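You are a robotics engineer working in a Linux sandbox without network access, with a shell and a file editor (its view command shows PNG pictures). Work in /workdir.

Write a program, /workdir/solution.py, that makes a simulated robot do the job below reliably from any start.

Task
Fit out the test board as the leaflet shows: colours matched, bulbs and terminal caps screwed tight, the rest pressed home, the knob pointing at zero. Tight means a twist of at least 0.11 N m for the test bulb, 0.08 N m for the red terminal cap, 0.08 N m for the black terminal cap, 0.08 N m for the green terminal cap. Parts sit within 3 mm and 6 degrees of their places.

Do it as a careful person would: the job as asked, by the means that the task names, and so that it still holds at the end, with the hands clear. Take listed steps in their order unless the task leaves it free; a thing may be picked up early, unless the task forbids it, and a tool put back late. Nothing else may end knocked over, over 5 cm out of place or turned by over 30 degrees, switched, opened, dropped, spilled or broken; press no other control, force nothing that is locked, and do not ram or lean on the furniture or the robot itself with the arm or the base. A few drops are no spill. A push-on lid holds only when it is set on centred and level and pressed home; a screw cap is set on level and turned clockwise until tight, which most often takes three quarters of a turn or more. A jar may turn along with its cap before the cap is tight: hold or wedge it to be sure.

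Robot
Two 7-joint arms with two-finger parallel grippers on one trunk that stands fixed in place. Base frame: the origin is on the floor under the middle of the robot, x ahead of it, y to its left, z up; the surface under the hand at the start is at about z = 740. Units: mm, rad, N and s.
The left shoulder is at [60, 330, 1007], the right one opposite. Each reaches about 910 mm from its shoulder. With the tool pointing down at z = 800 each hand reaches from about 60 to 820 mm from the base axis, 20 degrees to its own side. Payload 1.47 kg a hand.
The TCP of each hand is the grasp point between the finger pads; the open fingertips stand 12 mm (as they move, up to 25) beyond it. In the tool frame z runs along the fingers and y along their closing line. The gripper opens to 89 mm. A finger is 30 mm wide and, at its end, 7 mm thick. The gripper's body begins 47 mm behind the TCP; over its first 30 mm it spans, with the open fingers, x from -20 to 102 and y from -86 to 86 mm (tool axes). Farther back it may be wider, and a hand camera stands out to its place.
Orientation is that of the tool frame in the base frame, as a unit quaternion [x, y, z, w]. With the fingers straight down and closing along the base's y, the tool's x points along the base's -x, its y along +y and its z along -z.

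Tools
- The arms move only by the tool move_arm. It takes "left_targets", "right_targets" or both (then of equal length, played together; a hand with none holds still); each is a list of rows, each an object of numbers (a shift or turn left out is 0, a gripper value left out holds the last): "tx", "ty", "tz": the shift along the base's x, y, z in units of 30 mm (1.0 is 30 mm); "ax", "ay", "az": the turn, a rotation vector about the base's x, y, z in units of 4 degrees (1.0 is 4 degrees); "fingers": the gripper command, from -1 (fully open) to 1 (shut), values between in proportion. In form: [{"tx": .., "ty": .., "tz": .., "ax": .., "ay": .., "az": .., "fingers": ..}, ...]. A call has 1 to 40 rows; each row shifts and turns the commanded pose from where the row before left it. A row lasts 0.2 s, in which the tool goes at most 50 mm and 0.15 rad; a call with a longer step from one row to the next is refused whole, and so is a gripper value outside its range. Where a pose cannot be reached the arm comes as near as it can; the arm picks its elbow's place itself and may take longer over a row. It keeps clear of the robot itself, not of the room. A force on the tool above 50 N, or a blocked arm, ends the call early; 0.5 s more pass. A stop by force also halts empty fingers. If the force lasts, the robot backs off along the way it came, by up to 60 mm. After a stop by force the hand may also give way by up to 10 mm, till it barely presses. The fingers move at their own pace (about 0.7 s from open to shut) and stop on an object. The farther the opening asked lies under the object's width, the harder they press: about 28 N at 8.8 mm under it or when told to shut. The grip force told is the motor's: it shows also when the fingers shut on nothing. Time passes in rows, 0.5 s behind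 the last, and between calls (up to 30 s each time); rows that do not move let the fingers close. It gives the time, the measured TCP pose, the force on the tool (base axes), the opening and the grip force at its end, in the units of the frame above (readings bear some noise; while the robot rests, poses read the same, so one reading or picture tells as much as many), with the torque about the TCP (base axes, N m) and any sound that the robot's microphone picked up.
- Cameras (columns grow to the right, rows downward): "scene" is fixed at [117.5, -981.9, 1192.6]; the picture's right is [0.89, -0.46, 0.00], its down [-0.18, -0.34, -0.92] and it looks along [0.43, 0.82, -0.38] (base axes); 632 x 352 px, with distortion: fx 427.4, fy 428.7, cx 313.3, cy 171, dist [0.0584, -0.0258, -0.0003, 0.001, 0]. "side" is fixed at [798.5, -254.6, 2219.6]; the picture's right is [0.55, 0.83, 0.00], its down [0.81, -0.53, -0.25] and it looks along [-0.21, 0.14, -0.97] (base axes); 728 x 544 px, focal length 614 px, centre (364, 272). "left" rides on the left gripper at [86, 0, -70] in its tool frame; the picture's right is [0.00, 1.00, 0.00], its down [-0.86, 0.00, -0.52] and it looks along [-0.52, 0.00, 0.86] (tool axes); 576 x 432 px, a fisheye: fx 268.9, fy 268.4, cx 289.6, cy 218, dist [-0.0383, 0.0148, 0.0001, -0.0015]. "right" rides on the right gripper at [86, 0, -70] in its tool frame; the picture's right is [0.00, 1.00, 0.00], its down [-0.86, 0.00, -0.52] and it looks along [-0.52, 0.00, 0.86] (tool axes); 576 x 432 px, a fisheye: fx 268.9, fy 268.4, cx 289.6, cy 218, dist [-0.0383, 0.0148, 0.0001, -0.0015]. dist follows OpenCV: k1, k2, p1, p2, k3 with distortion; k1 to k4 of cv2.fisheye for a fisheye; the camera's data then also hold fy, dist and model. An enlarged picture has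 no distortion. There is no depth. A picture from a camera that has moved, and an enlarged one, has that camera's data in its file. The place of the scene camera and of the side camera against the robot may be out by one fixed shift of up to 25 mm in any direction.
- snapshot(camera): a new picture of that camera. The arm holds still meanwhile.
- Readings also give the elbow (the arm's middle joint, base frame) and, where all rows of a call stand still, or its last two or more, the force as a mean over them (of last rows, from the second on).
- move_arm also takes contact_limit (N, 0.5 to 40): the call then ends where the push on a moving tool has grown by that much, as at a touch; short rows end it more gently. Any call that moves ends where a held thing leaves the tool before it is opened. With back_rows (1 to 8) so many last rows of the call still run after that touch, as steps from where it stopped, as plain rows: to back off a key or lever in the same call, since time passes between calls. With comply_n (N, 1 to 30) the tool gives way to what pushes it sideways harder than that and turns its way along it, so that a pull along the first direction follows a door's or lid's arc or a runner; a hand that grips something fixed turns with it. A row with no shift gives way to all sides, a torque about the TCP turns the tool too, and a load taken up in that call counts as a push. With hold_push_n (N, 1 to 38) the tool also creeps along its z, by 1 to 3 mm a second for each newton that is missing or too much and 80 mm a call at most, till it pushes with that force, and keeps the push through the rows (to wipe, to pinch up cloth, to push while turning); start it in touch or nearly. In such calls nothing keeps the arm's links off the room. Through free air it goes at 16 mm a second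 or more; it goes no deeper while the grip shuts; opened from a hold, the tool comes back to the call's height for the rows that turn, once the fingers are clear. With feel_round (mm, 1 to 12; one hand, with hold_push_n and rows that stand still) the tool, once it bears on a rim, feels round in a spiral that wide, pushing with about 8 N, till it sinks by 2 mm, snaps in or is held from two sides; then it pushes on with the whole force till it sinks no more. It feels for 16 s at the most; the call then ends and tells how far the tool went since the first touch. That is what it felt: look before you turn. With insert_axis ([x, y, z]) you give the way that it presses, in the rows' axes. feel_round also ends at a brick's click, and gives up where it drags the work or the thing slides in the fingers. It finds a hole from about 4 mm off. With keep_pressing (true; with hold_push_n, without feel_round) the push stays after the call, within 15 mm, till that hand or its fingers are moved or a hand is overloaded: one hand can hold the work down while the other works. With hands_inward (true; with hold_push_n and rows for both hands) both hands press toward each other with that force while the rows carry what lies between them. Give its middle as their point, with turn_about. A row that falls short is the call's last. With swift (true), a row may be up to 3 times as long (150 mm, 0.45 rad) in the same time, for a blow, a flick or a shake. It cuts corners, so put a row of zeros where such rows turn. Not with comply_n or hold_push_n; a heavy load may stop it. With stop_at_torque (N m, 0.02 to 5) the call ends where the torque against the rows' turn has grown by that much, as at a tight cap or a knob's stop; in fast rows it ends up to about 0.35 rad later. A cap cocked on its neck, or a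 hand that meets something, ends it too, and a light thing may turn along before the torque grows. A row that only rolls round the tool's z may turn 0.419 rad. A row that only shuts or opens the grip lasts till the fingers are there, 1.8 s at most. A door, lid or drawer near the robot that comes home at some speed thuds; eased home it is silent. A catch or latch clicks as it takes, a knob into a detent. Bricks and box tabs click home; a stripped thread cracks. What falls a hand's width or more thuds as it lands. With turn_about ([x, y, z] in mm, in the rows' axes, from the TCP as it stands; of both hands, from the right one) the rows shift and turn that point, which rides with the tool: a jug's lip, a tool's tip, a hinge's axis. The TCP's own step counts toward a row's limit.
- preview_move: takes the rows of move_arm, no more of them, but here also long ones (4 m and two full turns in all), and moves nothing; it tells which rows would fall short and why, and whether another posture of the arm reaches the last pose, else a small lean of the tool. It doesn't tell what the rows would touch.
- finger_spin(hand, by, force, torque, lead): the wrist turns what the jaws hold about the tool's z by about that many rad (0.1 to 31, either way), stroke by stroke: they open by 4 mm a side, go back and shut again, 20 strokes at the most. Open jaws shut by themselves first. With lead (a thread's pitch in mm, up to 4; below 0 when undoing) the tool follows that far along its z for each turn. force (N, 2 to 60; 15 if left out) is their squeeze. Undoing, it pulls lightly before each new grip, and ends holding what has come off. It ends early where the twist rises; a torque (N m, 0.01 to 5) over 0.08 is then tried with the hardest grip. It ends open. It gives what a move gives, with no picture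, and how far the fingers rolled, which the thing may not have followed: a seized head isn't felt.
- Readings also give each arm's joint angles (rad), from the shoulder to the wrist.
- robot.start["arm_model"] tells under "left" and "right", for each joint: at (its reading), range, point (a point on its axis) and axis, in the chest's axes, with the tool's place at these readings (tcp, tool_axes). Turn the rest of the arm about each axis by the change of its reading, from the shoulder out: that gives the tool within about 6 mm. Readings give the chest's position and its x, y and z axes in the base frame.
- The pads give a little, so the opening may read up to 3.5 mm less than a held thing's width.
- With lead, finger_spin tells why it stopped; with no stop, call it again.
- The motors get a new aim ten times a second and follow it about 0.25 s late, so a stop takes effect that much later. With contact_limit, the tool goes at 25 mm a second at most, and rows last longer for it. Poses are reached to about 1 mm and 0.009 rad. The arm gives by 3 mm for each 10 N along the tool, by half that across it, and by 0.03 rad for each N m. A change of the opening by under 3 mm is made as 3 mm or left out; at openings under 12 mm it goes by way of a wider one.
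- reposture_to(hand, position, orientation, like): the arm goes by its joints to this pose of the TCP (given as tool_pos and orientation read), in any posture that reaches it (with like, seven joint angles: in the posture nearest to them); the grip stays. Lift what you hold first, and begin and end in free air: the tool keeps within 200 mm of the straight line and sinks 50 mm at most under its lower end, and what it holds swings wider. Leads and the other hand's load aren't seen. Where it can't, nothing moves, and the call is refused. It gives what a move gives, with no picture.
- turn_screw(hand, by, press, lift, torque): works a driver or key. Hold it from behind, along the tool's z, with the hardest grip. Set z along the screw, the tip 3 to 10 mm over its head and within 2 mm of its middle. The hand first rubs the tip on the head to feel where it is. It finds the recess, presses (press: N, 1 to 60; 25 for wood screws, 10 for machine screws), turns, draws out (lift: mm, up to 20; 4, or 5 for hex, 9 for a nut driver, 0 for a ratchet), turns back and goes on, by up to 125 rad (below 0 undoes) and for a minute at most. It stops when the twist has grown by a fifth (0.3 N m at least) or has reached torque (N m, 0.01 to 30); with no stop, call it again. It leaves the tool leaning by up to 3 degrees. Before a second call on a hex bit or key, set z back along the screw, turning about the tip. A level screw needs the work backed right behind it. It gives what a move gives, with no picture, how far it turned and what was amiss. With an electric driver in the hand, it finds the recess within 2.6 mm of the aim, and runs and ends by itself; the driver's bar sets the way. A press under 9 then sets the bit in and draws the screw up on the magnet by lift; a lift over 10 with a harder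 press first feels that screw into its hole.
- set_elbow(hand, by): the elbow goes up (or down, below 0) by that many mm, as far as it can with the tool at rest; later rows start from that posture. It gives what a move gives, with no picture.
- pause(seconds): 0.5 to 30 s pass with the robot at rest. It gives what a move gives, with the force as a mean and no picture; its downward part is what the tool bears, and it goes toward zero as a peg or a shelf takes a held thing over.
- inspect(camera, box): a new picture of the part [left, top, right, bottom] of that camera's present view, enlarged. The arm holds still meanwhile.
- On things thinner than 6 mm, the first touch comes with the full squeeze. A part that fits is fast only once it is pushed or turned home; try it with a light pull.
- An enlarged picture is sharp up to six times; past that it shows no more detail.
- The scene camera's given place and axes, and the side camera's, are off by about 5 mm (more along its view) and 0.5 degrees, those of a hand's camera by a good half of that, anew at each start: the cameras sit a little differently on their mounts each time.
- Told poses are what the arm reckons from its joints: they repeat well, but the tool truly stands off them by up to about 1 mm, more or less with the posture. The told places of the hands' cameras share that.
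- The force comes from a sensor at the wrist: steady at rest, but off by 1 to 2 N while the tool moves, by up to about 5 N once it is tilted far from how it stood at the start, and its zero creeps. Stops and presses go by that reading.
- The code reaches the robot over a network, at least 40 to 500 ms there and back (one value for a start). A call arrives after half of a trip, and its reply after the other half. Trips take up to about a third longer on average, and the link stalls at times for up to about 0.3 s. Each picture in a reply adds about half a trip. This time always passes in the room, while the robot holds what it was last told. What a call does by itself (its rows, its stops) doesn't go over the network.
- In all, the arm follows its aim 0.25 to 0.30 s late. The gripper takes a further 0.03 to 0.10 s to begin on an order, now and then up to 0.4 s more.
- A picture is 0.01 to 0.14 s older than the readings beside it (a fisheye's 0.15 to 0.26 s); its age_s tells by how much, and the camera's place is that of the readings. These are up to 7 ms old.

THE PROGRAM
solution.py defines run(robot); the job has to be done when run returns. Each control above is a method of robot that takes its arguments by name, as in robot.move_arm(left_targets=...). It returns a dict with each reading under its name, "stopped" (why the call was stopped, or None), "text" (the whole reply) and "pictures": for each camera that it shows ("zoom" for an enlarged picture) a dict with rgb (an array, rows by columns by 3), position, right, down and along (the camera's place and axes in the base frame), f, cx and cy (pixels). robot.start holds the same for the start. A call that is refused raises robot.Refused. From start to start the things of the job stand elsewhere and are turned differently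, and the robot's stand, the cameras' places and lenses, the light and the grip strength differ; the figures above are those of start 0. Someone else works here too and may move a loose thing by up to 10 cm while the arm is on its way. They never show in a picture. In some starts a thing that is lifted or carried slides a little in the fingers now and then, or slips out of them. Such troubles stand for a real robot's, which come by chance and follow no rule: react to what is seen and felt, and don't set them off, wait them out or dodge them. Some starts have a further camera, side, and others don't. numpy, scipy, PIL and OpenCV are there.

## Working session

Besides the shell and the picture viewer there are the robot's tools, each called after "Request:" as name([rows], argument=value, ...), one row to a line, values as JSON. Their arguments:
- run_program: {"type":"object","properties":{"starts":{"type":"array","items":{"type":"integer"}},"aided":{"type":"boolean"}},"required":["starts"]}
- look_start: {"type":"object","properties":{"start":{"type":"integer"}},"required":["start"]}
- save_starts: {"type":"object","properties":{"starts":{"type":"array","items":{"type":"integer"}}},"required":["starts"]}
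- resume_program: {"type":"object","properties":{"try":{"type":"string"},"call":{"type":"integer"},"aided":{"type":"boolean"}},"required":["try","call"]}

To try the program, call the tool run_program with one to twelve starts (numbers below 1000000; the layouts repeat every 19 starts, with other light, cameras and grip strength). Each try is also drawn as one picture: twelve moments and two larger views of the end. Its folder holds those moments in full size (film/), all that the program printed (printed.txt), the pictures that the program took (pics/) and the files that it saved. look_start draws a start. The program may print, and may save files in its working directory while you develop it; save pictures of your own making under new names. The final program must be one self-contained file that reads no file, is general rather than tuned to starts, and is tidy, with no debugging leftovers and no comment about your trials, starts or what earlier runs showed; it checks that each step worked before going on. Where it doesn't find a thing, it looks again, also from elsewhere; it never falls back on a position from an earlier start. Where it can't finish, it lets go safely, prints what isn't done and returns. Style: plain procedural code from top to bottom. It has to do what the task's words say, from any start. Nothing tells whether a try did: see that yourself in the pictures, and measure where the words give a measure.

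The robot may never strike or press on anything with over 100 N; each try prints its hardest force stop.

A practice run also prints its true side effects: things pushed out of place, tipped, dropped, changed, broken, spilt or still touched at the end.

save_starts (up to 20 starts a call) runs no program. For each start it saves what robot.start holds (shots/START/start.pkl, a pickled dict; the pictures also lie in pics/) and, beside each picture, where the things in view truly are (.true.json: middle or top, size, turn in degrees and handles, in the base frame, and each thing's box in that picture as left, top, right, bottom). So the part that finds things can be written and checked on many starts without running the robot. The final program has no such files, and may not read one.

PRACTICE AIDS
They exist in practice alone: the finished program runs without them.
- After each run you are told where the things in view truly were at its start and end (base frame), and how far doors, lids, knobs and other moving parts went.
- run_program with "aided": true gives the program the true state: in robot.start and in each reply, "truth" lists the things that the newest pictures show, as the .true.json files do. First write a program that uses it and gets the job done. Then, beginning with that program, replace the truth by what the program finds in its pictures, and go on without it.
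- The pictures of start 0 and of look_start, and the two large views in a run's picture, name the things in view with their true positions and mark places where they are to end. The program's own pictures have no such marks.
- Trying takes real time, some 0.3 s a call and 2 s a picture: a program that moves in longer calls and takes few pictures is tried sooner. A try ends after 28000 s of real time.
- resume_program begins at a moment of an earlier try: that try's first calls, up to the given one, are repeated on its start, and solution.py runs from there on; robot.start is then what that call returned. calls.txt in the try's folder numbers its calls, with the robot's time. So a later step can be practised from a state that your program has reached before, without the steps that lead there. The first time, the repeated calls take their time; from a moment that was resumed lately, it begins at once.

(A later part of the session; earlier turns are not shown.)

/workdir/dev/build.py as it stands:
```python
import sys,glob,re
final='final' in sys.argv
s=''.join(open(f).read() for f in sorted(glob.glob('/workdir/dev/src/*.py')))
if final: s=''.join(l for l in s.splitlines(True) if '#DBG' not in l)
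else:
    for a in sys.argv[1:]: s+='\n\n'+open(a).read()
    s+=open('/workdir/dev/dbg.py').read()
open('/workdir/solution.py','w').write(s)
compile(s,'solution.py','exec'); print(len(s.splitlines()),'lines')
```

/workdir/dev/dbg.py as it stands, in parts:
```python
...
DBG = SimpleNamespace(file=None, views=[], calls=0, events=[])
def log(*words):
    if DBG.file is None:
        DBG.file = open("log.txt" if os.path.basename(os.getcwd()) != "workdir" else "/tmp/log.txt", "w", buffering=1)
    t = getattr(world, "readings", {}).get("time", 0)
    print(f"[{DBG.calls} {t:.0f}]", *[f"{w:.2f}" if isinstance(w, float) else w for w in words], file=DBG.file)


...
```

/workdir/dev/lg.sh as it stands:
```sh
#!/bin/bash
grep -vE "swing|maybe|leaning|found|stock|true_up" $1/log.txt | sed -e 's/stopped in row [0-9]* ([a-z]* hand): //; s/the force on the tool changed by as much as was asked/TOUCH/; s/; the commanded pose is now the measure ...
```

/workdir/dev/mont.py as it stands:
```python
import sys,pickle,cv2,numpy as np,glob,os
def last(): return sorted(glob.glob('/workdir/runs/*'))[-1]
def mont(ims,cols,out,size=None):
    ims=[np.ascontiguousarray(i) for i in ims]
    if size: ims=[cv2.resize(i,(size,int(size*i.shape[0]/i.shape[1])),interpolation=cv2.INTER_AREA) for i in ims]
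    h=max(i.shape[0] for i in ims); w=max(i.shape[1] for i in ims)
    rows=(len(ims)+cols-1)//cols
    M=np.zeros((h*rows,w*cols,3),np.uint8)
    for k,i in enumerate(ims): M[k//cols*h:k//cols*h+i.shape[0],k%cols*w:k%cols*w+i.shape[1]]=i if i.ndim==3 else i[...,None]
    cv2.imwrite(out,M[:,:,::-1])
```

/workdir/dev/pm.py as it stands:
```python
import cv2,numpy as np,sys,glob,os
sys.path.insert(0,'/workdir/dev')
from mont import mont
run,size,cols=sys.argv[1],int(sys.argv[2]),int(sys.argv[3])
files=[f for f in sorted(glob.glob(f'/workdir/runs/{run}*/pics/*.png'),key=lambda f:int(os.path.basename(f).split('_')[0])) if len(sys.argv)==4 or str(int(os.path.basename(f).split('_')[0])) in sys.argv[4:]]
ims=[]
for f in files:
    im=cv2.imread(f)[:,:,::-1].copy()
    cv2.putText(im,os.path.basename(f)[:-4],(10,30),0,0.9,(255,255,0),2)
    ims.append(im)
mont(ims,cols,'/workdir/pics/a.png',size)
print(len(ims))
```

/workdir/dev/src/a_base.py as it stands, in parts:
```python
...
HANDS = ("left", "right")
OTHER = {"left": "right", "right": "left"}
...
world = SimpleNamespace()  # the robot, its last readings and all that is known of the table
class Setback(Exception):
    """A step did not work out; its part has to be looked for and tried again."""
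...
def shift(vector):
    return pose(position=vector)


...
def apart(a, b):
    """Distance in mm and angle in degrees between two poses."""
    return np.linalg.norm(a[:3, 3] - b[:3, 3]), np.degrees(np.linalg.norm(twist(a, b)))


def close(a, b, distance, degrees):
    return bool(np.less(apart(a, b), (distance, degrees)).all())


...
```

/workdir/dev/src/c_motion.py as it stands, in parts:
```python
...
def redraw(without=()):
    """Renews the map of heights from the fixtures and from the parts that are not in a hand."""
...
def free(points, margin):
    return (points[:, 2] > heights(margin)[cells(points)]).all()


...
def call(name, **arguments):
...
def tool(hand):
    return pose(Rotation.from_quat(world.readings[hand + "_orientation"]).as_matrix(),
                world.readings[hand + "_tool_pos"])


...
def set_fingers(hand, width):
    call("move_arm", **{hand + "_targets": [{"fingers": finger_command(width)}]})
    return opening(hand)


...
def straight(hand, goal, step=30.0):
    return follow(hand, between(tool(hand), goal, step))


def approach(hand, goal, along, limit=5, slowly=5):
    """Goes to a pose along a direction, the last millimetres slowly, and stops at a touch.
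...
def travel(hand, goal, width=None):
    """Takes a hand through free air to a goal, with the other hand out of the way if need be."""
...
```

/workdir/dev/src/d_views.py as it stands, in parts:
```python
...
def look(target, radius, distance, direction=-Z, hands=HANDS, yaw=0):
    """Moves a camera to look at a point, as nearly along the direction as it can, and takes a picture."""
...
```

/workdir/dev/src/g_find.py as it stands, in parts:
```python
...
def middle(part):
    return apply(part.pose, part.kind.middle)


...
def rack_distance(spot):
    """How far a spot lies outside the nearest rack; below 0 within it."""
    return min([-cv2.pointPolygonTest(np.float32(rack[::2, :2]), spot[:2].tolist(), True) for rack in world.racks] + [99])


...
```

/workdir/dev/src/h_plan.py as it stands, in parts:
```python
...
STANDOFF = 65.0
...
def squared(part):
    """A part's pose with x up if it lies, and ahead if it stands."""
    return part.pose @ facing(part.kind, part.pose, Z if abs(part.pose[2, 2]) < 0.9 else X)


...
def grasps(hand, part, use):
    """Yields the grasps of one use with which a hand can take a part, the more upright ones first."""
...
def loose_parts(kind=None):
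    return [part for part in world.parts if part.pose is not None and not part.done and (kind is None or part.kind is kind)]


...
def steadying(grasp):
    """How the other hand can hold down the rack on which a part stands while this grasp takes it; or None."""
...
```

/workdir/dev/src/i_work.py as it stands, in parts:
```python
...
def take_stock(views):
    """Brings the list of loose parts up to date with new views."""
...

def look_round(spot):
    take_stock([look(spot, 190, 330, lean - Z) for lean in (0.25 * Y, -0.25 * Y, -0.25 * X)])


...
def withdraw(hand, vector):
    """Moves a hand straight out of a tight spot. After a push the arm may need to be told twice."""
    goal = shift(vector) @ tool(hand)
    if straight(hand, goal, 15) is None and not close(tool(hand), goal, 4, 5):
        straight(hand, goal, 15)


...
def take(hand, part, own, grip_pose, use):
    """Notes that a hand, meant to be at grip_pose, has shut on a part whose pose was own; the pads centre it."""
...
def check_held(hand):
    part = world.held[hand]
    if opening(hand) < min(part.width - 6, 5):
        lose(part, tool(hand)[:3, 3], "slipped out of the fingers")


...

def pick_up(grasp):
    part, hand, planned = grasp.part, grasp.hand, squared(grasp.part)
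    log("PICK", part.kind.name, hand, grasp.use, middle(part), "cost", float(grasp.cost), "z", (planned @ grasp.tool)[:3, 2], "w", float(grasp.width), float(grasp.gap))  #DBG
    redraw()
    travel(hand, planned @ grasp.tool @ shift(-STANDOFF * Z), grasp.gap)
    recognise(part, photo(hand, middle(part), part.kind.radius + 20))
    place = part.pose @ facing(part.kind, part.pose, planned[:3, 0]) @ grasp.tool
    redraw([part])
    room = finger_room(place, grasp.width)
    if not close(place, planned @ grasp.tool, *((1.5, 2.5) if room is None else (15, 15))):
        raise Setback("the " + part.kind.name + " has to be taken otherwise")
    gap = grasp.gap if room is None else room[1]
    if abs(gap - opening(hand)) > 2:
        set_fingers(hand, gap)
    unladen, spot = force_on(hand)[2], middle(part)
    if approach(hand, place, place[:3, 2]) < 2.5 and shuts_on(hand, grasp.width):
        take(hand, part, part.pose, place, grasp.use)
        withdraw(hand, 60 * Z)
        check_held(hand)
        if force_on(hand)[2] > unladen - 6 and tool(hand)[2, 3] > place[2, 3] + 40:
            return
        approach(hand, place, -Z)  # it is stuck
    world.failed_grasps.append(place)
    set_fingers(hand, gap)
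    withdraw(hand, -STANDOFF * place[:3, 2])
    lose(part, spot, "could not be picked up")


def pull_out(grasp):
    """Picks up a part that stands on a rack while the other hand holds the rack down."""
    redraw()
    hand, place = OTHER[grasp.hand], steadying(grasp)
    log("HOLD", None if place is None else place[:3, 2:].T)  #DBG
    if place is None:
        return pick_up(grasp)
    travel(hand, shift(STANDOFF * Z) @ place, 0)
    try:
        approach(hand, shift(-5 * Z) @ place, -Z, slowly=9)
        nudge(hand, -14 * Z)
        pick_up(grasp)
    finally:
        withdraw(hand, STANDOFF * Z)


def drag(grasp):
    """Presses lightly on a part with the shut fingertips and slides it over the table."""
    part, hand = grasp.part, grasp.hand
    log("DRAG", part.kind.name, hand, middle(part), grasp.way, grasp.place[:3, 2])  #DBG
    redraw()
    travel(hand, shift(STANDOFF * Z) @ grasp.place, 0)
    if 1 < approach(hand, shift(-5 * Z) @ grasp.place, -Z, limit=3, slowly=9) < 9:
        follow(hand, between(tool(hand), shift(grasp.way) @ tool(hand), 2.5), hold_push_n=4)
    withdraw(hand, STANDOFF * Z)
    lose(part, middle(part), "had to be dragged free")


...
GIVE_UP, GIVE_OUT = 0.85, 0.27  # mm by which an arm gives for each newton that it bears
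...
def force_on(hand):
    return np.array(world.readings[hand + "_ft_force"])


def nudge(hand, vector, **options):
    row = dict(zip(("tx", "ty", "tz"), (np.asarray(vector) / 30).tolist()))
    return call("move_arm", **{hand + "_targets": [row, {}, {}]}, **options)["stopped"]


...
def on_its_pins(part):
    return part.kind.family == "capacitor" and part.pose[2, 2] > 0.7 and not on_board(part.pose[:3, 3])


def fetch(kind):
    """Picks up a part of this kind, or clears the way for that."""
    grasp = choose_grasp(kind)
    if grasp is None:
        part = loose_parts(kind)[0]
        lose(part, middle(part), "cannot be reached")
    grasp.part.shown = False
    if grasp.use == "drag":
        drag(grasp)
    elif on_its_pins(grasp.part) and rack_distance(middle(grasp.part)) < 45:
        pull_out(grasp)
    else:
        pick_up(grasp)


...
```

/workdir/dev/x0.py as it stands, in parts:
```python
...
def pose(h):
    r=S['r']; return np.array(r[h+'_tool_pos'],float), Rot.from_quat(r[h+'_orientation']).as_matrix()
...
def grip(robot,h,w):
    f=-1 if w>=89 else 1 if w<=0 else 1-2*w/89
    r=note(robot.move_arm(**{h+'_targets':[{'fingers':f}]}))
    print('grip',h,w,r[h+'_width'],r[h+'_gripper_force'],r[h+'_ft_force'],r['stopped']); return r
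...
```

View /workdir/pics/a.png

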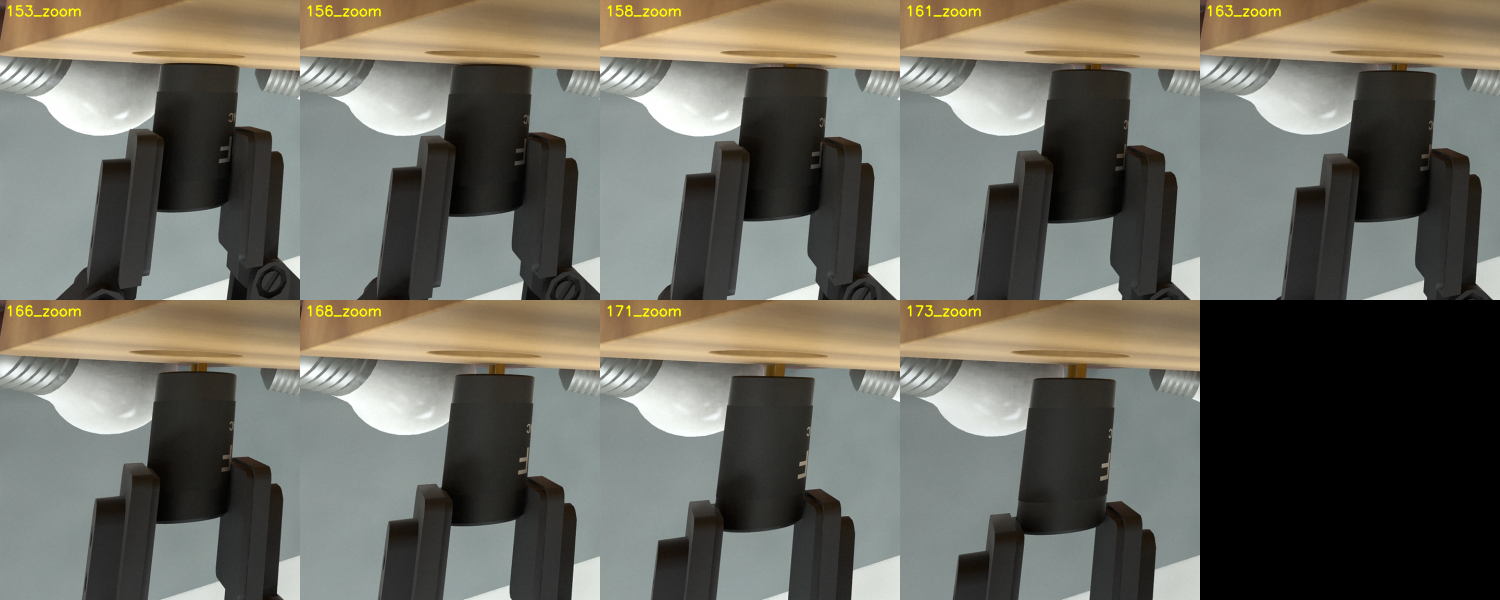

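```bash
cd /workdir && cat > dev/e7.py <<'EOF'


def show(tag):
    r = world.readings
    print(tag[:30], r["time"], "L", tool("left")[:3, 3], "F", r["left_ft_force"], "T", r["left_ft_torque"], "w", r["left_width"], "R", tool("right")[:3, 3], "F", r["right_ft_force"], world.sounds)


def run(robot):
    world.robot, world.readings, world.sounds = robot, robot.start, []
    world.mount = world.mount_error = None
    nudge("right", -18 * Z)
    nudge("left", -5 * Z)
    zoom = lambda: call("inspect", camera="right", box=[115, 230, 215, 330])
    across = tool("left")[:3, 1]
    level = tool("left")[2, 3]
    for k in range(12):
        set_fingers("left", 0)
        steps = [10 * Z] + [way * 18 * across for way in (1, 0, 0, -1, -1, 0, 0, 1) * 4] + [0 * Z] * 3
        s = call("move_arm", left_targets=[dict(zip(("tx", "ty", "tz"), (v / 30).tolist())) for v in steps])["stopped"]
        show("rock %d %s" % (k, s))
        zoom()
        nudge("left", 6 * Z)
        show("   try")
        if s or force_on("left")[2] > -2:
            break
        nudge("left", 0.85 * force_on("left")[2] * Z)
        set_fingers("left", 34)
        withdraw("left", (level - tool("left")[2, 3]) * Z)
    zoom()
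EOF
python3 dev/build.py dev/e7.py
```

```text
2314 lines
```

Request:
resume_program(try="025_start71", call=119)

```text
start 71: the program ran to its end; ended at 388 s after 63 calls; force stops 0; side effects: tb block is still touched; tb capacitor black is still touched; picture: runs/030_start71/film.png
truly, at the start (base frame, mm): test bulb middle [718.0, 431.0, 759.0], turned 6.0 degrees; test bulb middle [679.0, 300.0, 758.0], turned -49.0 degrees; fuse carrier middle [652.0, -396.0, 754.0], turned -126.0 degrees; fuse carrier middle [561.0, -314.0, 752.0], turned -115.0 degrees; black capacitor middle [661.0, 255.0, 776.0], turned -160.0 degrees; shorting link middle [518.0, 167.0, 746.0], turned -114.0 degrees; yellow capacitor middle [382.0, -159.0, 753.0], turned 72.0 degrees; shorting link middle [680.0, 175.0, 746.0], turned 110.0 degrees; blue capacitor middle [415.0, 161.0, 755.0], turned -151.0 degrees; shorting link middle [333.0, 246.0, 746.0], turned -36.0 degrees; red capacitor middle [358.0, 79.0, 756.0], turned -7.0 degrees; shorting link middle [395.0, 420.0, 746.0], turned -110.0 degrees; regulator knob middle [561.0, -407.0, 749.0], turned -61.0 degrees; orange lens middle [608.0, -517.0, 748.0], turned -158.0 degrees; green lens middle [472.0, -593.0, 748.0], turned 92.0 degrees; red terminal cap middle [476.0, -266.0, 749.0], turned 6.0 degrees
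truly, at the end (base frame, mm): test bulb middle [718.0, 431.0, 759.0], turned 6.0 degrees; test bulb middle [728.0, 306.0, 759.0], turned -6.0 degrees; fuse carrier middle [652.0, -396.0, 754.0], turned -126.0 degrees; fuse carrier middle [561.0, -314.0, 752.0], turned -115.0 degrees; black capacitor middle [667.0, 314.0, 798.0], turned -149.0 degrees; shorting link middle [518.0, 167.0, 746.0], turned -114.0 degrees; yellow capacitor middle [382.0, -159.0, 753.0], turned 72.0 degrees; shorting link middle [680.0, 175.0, 746.0], turned 110.0 degrees; blue capacitor middle [415.0, 161.0, 755.0], turned -151.0 degrees; shorting link middle [333.0, 246.0, 746.0], turned -36.0 degrees; red capacitor middle [358.0, 79.0, 756.0], turned -7.0 degrees; shorting link middle [395.0, 420.0, 746.0], turned -110.0 degrees; regulator knob middle [561.0, -407.0, 749.0], turned -61.0 degrees; orange lens middle [608.0, -517.0, 748.0], turned -158.0 degrees; green lens middle [472.0, -593.0, 748.0], turned 92.0 degrees; red terminal cap middle [476.0, -266.0, 749.0], turned 6.0 degrees
rock 0 None 261.2 L [658.2 309.5 808.1] F [-1.2, 2.3, -17.8] T [-0.01, 0.19, 0.12] w 24.9 R [548.2 288.2 785.1] F [-1.4, -2.5, 28.6] []
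   try 263.1 L [658.2 309.5 811.7] F [-0.3, 2.7, -21.5] T [-0.03, 0.18, 0.13] w 24.9 R [548.3 288.1 787.1] F [-2.7, -4.2, 31.2] []
rock 1 None 279.1 L [656.9 309.1 809.8] F [-2.2, 0.9, -15.9] T [-0.06, 0.24, 0.1] w 24.9 R [548.  289.1 785.1] F [-1.1, -0.6, 27.8] []
   try 280.8 L [656.9 309.3 812.9] F [0.3, -0.1, -21.4] T [-0.12, 0.07, 0.11] w 24.9 R [547.7 289.2 787.1] F [-2.4, -2.0, 30.3] []
rock 2 None 296.9 L [657.  308.2 809.7] F [-0.9, -0.8, -18.0] T [-0.2, 0.14, 0.1] w 24.9 R [547.6 289.2 785.2] F [-1.6, -0.9, 28.3] []
   try 298.6 L [657.  309.  813.9] F [0.6, 0.7, -21.3] T [-0.18, 0.04, 0.09] w 24.9 R [547.5 289.7 787.6] F [-2.7, -1.8, 30.7] []
rock 3 None 314.8 L [655.8 310.8 808.7] F [-1.9, 1.1, -17.4] T [-0.11, 0.2, 0.09] w 24.9 R [546.7 290.2 785.2] F [-2.1, 0.6, 27.9] []
   try 316.5 L [655.4 310.7 812.7] F [0.9, 2.1, -21.7] T [-0.14, 0.08, 0.08] w 24.9 R [546.3 290.2 787.5] F [-4.0, -1.6, 30.9] []
rock 4 None 332.3 L [655.  310.1 809.1] F [-0.7, 1.2, -16.6] T [-0.09, 0.15, 0.12] w 24.9 R [547.3 290.4 785.2] F [-1.6, 0.3, 27.9] []
   try 334.0 L [654.9 310.  812.7] F [1.2, 1.9, -21.6] T [-0.08, 0.12, 0.12] w 24.9 R [547.  290.3 787. ] F [-3.2, -1.2, 30.4] []
rock 5 None 349.3 L [656.  309.7 808.6] F [-2.1, 0.8, -16.5] T [-0.08, 0.19, 0.13] w 24.9 R [548.  289.6 785.4] F [-1.3, -0.1, 27.9] []
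   try 351.0 L [655.8 309.9 811.6] F [0.8, 1.9, -21.3] T [-0.1, 0.09, 0.11] w 24.9 R [547.6 289.6 787. ] F [-2.6, -1.9, 30.4] []
rock 6 None 367.4 L [656.9 309.8 811.8] F [-3.8, -0.1, -22.0] T [-0.13, 0.23, 0.2] w 24.9 R [547.5 289.9 788. ] F [-3.1, -1.6, 31.0] []
   try 369.2 L [656.7 310.3 815.8] F [-3.0, 0.3, -24.0] T [-0.15, 0.22, 0.2] w 24.9 R [547.4 290.2 790.1] F [-4.0, -2.6, 33.5] []
rock 7 None 385.5 L [658.1 308.3 813.8] F [0.4, 0.6, -0.2] T [-0.12, 0.05, 0.03] w 24.9 R [550.5 286.1 785.3] F [0.0, -4.6, 28.4] []
   try 387.2 L [658.6 308.7 819.8] F [0.1, 0.2, -0.2] T [-0.05, 0.01, 0.03] w 24.9 R [550.4 286.1 785.3] F [0.0, -4.7, 28.5] []
cpu 1
```

```bash
cd /workdir && python3 dev/pm.py 030 220 7
```

```text
9
```

View /workdir/pics/a.png

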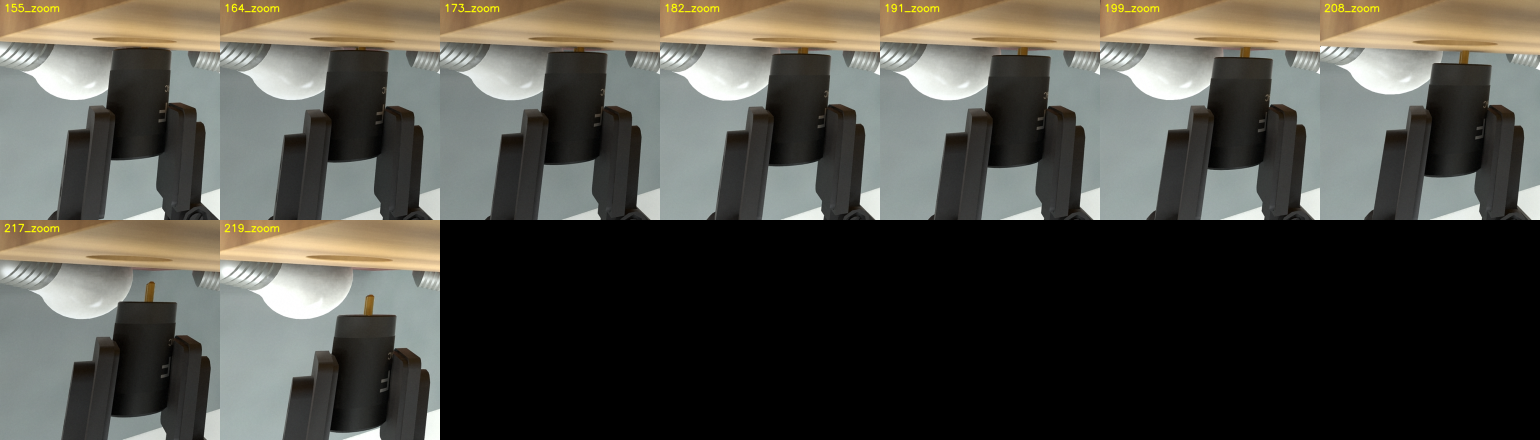

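```bash
cd /workdir && cp -r dev/src dev/src_025 && python3 - <<'EOF'
p='dev/src/i_work.py'
s=open(p).read()
s=s.replace('''def look_round(spot):
    take_stock([look(spot, 190, 330, lean - Z) for lean in (0.25 * Y, -0.25 * Y, -0.25 * X)])
''','''def look_round(spot, hands=HANDS):
    take_stock([look(spot, 190, 330, lean - Z, hands) for lean in (0.25 * Y, -0.25 * Y, -0.25 * X)])
''')
s=s.replace('''def pick_up(grasp):
    part, hand,''','''def work_loose(hand, place, gap):
    """Rocks a gripped part under a pull, again and again with a fresh grip. Gives whether it comes free."""
    unladen = force_on(hand)[2]
    for rise in np.linspace(0, 6, 16):
        if nudge(hand, 10 * Z, *np.outer([1, 0, 0, -1, -1, 0, 0, 1] * 4, 18 * place[:3, 1]), 4 * Z):
            return False
        log("  rocked", tool(hand)[:3, 3], force_on(hand), force_on(OTHER[hand]))  #DBG
        if force_on(hand)[2] > unladen - 2:
            return True
        nudge(hand, GIVE_UP * (force_on(hand)[2] - unladen) * Z)
        set_fingers(hand, gap)
        straight(hand, shift((rise - 3) * Z) @ place, 5)
        set_fingers(hand, 0)
    return False


def pick_up(grasp, stuck=False):
    part, hand,''')
s=s.replace('''        take(hand, part, part.pose, place, grasp.use)
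        withdraw(hand, 60 * Z)
        check_held(hand)
        if force_on(hand)[2] > unladen - 6 and tool(hand)[2, 3] > place[2, 3] + 40:
            return
        approach(hand, place, -Z)  # it is stuck
''','''        take(hand, part, part.pose, place, grasp.use)
        if not stuck or work_loose(hand, place, gap):
            withdraw(hand, 60 * Z)
        check_held(hand)
        if force_on(hand)[2] > unladen - 6 and tool(hand)[2, 3] > place[2, 3] + 40:
            return
        approach(hand, place, -Z)
''')
a=s.index('def pull_out(grasp):'); b=s.index('def drag(grasp):')
s=s[:a]+'''def pull_out(planned):
    """Picks up a part that sticks in a rack while the other hand holds the rack down."""
    redraw()
    kind, hand, place = planned.part.kind, OTHER[planned.hand], steadying(planned)
    log("HOLD", None if place is None else place[:3, 2:].T)  #DBG
    if place is None:
        world.failed_grasps.append(squared(planned.part) @ planned.tool)
        raise Setback("the rack of the " + kind.name + " cannot be held")
    travel(hand, shift(STANDOFF * Z) @ place, 0)
    unladen = force_on(hand)[2]
    try:
        approach(hand, shift(-5 * Z) @ place, -Z, slowly=9)
        for _ in range(6):
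            if force_on(hand)[2] < unladen + 25:
                nudge(hand, -7 * Z)
        look_round(middle(planned.part), [planned.hand])
        redraw(loose_parts(kind))
        options = [grasp for part in loose_parts(kind) for grasp in grasps(planned.hand, part, "axial")]
        if not options or not close(tool(hand), place, 25, 10):
            raise Setback("the " + kind.name + " has to be taken otherwise")
        pick_up(min(options, key=lambda grasp: grasp.cost + apart(grasp.tool, planned.tool)[1] / 10), stuck=True)
    finally:
        withdraw(hand, (STANDOFF + 25) * Z)


'''+s[b:]
s=s.replace('''def nudge(hand, vector, **options):
    row = dict(zip(("tx", "ty", "tz"), (np.asarray(vector) / 30).tolist()))
    return call("move_arm", **{hand + "_targets": [row, {}, {}]}, **options)["stopped"]
''','''def nudge(hand, *vectors, **options):
    """Shifts a hand's aim by one step after the other. Returns why it was stopped, or None."""
    rows = [dict(zip(("tx", "ty", "tz"), (vector / 30).tolist())) for vector in vectors]
    return call("move_arm", **{hand + "_targets": rows + [{}, {}]}, **options)["stopped"]
''')
s=s.replace('''    grasp.part.shown = False
    if grasp.use == "drag":
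        drag(grasp)
    elif on_its_pins(grasp.part) and rack_distance(middle(grasp.part)) < 45:
''','''    if grasp.use == "drag":
        drag(grasp)
    elif on_its_pins(grasp.part) and world.racks and grasp.part.pose[2, 3] > world.table + 13:
''')
s=s.replace('''    unladen, spot = force_on(hand)[2], middle(part)
''','''    unladen, spot, part.shown = force_on(hand)[2], middle(part), False
''')
open(p,'w').write(s)
EOF
grep -n "rack_distance\|shown" dev/src/*.py; grep -n "nudge(" dev/src/*.py; bash dev/lg.sh runs/025_start60 | grep -vE "examine" | grep -B22 -A3 "capacitor did not go in" | cut -c1-170
```

```text
dev/src/e_scene.py:55:        shown = np.isfinite(layer)
dev/src/e_scene.py:56:        total = np.where(shown, np.where(count > 0, combine(total, layer), layer), total)
dev/src/e_scene.py:57:        count += shown
dev/src/g_find.py:88:def rack_distance(spot):
dev/src/g_find.py:97:    return [0] * bool(rack_distance(spot) > -25) + [RACK_HEIGHT] * bool(rack_distance(spot) < 10)
dev/src/g_find.py:108:        if not on_board(spot) and rack_distance(spot) < (45 if kind.family == "capacitor" else 15):
dev/src/i_work.py:155:    unladen, spot, part.shown = force_on(hand)[2], middle(part), False
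dev/src/i_work.py:270:    world.held[giver].shown = True
dev/src/i_work.py:435:        part.shown = False
dev/src/i_work.py:496:        elif not part.shown and (part.kind.family == "capacitor" or part.setbacks > 0):
dev/src/i_work.py:129:        if nudge(hand, 10 * Z, *np.outer([1, 0, 0, -1, -1, 0, 0, 1] * 4, 18 * place[:3, 1]), 4 * Z):
dev/src/i_work.py:134:        nudge(hand, GIVE_UP * (force_on(hand)[2] - unladen) * Z)
dev/src/i_work.py:184:                nudge(hand, -7 * Z)
dev/src/i_work.py:308:def nudge(hand, *vectors, **options):
dev/src/i_work.py:333:        if nudge(hand, aside - stride * Z) if push[2] < 26 else nudge(hand, aside, hold_push_n=min(push[2] + 8, 38)):
dev/src/i_work.py:339:    nudge(hand, np.clip(tool(hand)[:3, 3] - aim, -15, 42))
dev/src/i_work.py:353:        nudge(hand, 0 * Z, hold_push_n=10, feel_round=3 if kind.small or part.setbacks else 2, insert_axis=[0, 0, -1])
[243 564] pins [2.57 0.41] -4 -4
[243 564] hover black capacitor fit 1.05 1.22 moved [ 0.19 -0.15 0.28] [ 1.1 -4.14 -0.05]
[244 568] left {cl5} [463.1 396.3 768.6] F [0.1, 0.0, 0.5] w 42.70 
[246 572] PASS black capacitor left side
[251 582] pins [ 8.49 -0.7 ] 2 2
[251 582] grip black capacitor left 2 fit 0.81 foot moved [-0.32 0.19 -0.4 ] turned [-2.24 2.45 -0.01] 
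[252 588] right {cl5} [430.4 -34.9 946.6] F [-0.3, 0.4, 1.7] w 43.20 
[257 592] pins [ 5.55 -1.72] 0 0
[257 592] grip black capacitor right 2 fit 0.92 foot moved [0.27 0.47 0.43] turned [0.04 0.24 0.07] 
[257 592] SET black capacitor right [530.97 43.32 785.76] cost 0.18
[260 598] grip black capacitor right 1 fit 0.81 foot moved [-0.23 0. -0.36] turned [-0. -0.31 0. ] 
[261 601] right {cl5} [529.9 42.5 845.3] F [0.0, -0.2, 0.0] w 24.70 
[261 601] over [-0.62 -0.6 12.7 ]
[262 602] sink 2.50 [-0.12 0.5 12.2 ] F [-0.1 0. 0.1] []
[263 604] sink 2.50 [ 0.98 0.4 11.8 ] F [ 1.5 -0.1 2.5] []
[264 605] sink 4.00 [ 0.78 0.4 11.8 ] F [ 0.1 -0.7 8.5] []
[265 606] sink 4.00 [ 0.48 0.1 11.9 ] F [ 0.6 0.2 12.6] []
[266 607] eased [ 1.08 0.6 11.8 ] F [ 1.5 -0.5 0.4] []
[267 625] right {push10, feel2} [531.5 44.2 841.9] F [-0.7, -2.0, 8.7] w 24.70 went: [-0.3, 0.1, -0.2]
[267 625] felt [0.98 1.1 9.3 ] []
[268 625] grip black capacitor right 1 fit 0.50 foot moved [-0.42 0. 0.45] turned [-0. -0.74 0. ] 
[268 625] sits 9.30 (np.float64(1.6818971453530296), np.float64(0.566951601495327))
[270 628] SETBACK the black capacitor did not go in
[274 633] pins [ 4.69 -1.16] 8 6
[274 633] grip black capacitor right 2 fit 0.86 foot moved [-3.18 -0.19 2.87] turned [ 0.18 -3.45 -6.31] SLID
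[274 633] SET black capacitor right [530.97 43.32 785.76] cost 0.17
--
[300 691] pins [2.18 0.34] 4 4
[300 691] hover yellow capacitor fit 1.04 1.20 moved [ 1.09 -0.99 -0.42] [-3.34 2.47 -0.18]
[301 696] left {cl5} [337.4 42.3 772.2] F [0.1, -0.2, 0.0] w 44.40 
[303 699] PASS yellow capacitor left side
[308 706] pins [ 8.43 -1.71] -2 -2
[308 706] grip yellow capacitor left 2 fit 0.93 foot moved [-2.15 0.06 1.53] turned [ 1.94 0.18 -0.43] SLID
[309 711] right {cl5} [431.9 -38.3 950.5] F [-0.4, 0.7, 1.1] w 44.90 
[314 716] pins [ 6.13 -0.66] 2 2
[314 716] grip yellow capacitor right 2 fit 1.01 foot moved [-0.79 0.04 -0.09] turned [ 0.15 -0.67 -2.1 ] 
[314 716] SET yellow capacitor right [530.98 -12.68 785.76] cost 0.20
[318 726] grip yellow capacitor right 1 fit 0.97 foot moved [-0.13 0. -0.34] turned [-0. 0.02 0. ] 
[319 729] right {cl5} [530.6 -13.3 848.8] F [-0.2, -0.1, -0.1] w 26.90 
[319 729] over [-0.21 -0.51 12.57]
[320 730] sink 2.50 [-0.41 -0.81 13.17] F [-0.1 0.2 -0.1] []
[321 731] sink 2.50 [ 0.39 0.69 12.07] F [0.3 0.2 2.3] []
[322 733] sink 4.00 [ 0.09 0.29 12.07] F [0.5 1.1 7.6] []
[323 734] sink 4.00 [-0.01 0.29 12.07] F [-0.4 -0.8 13.4] []
[324 735] eased [-0.41 -0.21 12.07] F [ 1.7 -0.5 0.6] []
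[325 752] right {push10, feel2} [530.2 -12.9 845.2] F [0.3, -0.6, 8.0] w 26.90 went: [-0.4, -0.1, -0.6]
[325 752] felt [-0.61 -0.11 8.97] []
[326 752] grip yellow capacitor right 1 fit 0.91 foot moved [ 0.35 0. -0.34] turned [-0. 0.32 -0. ] 
[326 752] sits 8.97 (np.float64(0.36610384058180345), np.float64(0.9572710011000617))
[328 756] SETBACK the yellow capacitor did not go in
[332 761] pins [ 5.53 -0.69] -6 -4
[332 761] grip yellow capacitor right 2 fit 1.02 foot moved [-0.37 -0.24 0.11] turned [ 0.2 -0. 4.11] 
[332 761] SET yellow capacitor right [530.98 -12.68 785.76] cost 0.21
```

```bash
cd /workdir && python3 dev/build.py && (OMP_NUM_THREADS=1 timeout 500 python3 dev/dry.py 14 2>&1 | uniq -c | tail -12); grep -E "HOLD|rocked|PICK black cap" /tmp/dry14.txt | head; python3 dev/build.py
```

```text
2309 lines
     30 Setback: the black capacitor has to be taken otherwise
      1 14 calls 783 time 1816 cpu 58 ['black capacitor']
[0 0] HOLD [[  0.71   0.    -0.71]
[17 32] HOLD [[  0.71   0.    -0.71]
[32 55] HOLD [[  0.71   0.    -0.71]
[47 79] HOLD [[  0.71   0.    -0.71]
[62 102] HOLD [[  0.71   0.    -0.71]
[77 126] HOLD [[  0.71   0.    -0.71]
[92 149] HOLD [[  0.71   0.    -0.71]
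[107 172] HOLD [[  0.71   0.    -0.71]
[122 196] HOLD [[  0.71   0.    -0.71]
[137 219] HOLD [[  0.71   0.    -0.71]
2309 lines
```

```bash
cd /workdir && cat dev/dry.py; head -20 /tmp/dry14.txt | cut -c1-200
```

```text
"""dry run of the whole job on saved scenes with a kinematic robot and perfect perception"""
import sys; sys.path.insert(0,'/workdir/dev')
from topview import *
from fake import Fake
import time
class F(Fake):
    verbose=False
    def move_arm(s,**k):
        r=super().move_arm(**k); r['text']=''
        if 'feel_round' in k:
            h=[h for h in S.HANDS if h+'_targets' in k][0]; s.put(h,S.shift(-(W.held[h].kind.entry+2)*S.Z)@s.pose(h)); r['text']='heard: snap'
        elif 'hold_push_n' in k: r['text']=''
        return r
    def finger_spin(s,hand,**k): s.r=dict(s.r,text='rose to the torque'); s.n+=1; return s.r
def shuts_on(h,w): W.robot.r[h+'_width']=w; W.readings=W.robot.r; return True
S.shuts_on=shuts_on
S.refine=lambda kind,place,*a:(place,1.0)
S.aim_pointer=S.find_bore=lambda *a:a[-2]; S.examine=lambda p,v:(p.pose,1.0)
S.press_home=S.screw_tight=lambda *a:(True,0); S.turn_to_zero=lambda *a:True; S.find_pins=lambda k,p,*a:p; S.map_fixtures=lambda v:None
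_drag=S.drag
def drag(g):
    g.part.pose=S.shift(g.way)@g.part.pose; _drag(g)
S.drag=drag
def sink(h,goal,*a): S.nudge(h,goal+2.5*S.Z-S.tool(h)[:3,3]); W.sounds=["snap"]
S.sink=sink
S.event=lambda *a,**k:None
for n in map(int,sys.argv[1:]):
    S.DBG.file=open(f'/tmp/dry{n}.txt','w',buffering=1)
    robot=F(n); S.begin(robot); load_scene(n); t=time.time(); truth_parts=list(W.parts)
    def stock(v):
        for p in truth_parts:
            if not any(p is q for q in W.parts) and p.pose is not None: W.parts.append(p)
        S.redraw()
    S.take_stock=stock
    for p in W.parts: p.fit=1.0
    bad=[]; S.persist(S.make_safe)
    while W.steps:
        if not S.persist(S.advance,W.steps[0][0]): bad.append(W.steps[0][0].name)
        W.steps.pop(0)
    for h in S.HANDS: S.rest(h)
    print(n,'calls',robot.n,'time',round(robot.r['time']),'cpu',round(time.time()-t),bad,flush=True)
[0 0] HOLD [[  0.71   0.    -0.71]
 [481.96 288.89 783.78]]
[1 1] swing left [ 363.09  542.22 1007.  ] dq [-1.25  0.07  0.28  0.13  0.12 -0.18  2.74]
[2 4] swing right [481.96 288.89 848.78] dq [-0.2   1.36  0.62 -0.82 -0.41 -0.6   4.06]
[4 13]    > move_arm right {'contact_limit': 5} [481.96 288.89 778.78] F [0.0, 0.0, 0.0] w 0.00 
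[10 22] swing left [ 591.33  210.09 1009.89] dq [ 1.    0.46 -0.07 -0.42 -0.32 -0.18  0.32]
[17 32] SETBACK the black capacitor has to be taken otherwise
[17 32] HOLD [[  0.71   0.    -0.71]
 [481.96 288.89 783.78]]
[19 39]    > move_arm right {'contact_limit': 5} [481.96 288.89 778.78] F [0.0, 0.0, 0.0] w 0.00 
[32 55] SETBACK the black capacitor has to be taken otherwise
[32 55] HOLD [[  0.71   0.    -0.71]
 [481.96 288.89 783.78]]
[34 62]    > move_arm right {'contact_limit': 5} [481.96 288.89 778.78] F [0.0, 0.0, 0.0] w 0.00 
[47 79] SETBACK the black capacitor has to be taken otherwise
[47 79] HOLD [[  0.71   0.    -0.71]
 [481.96 288.89 783.78]]
[49 86]    > move_arm right {'contact_limit': 5} [481.96 288.89 778.78] F [0.0, 0.0, 0.0] w 0.00 
[62 102] SETBACK the black capacitor has to be taken otherwise
[62 102] HOLD [[  0.71   0.    -0.71]
```

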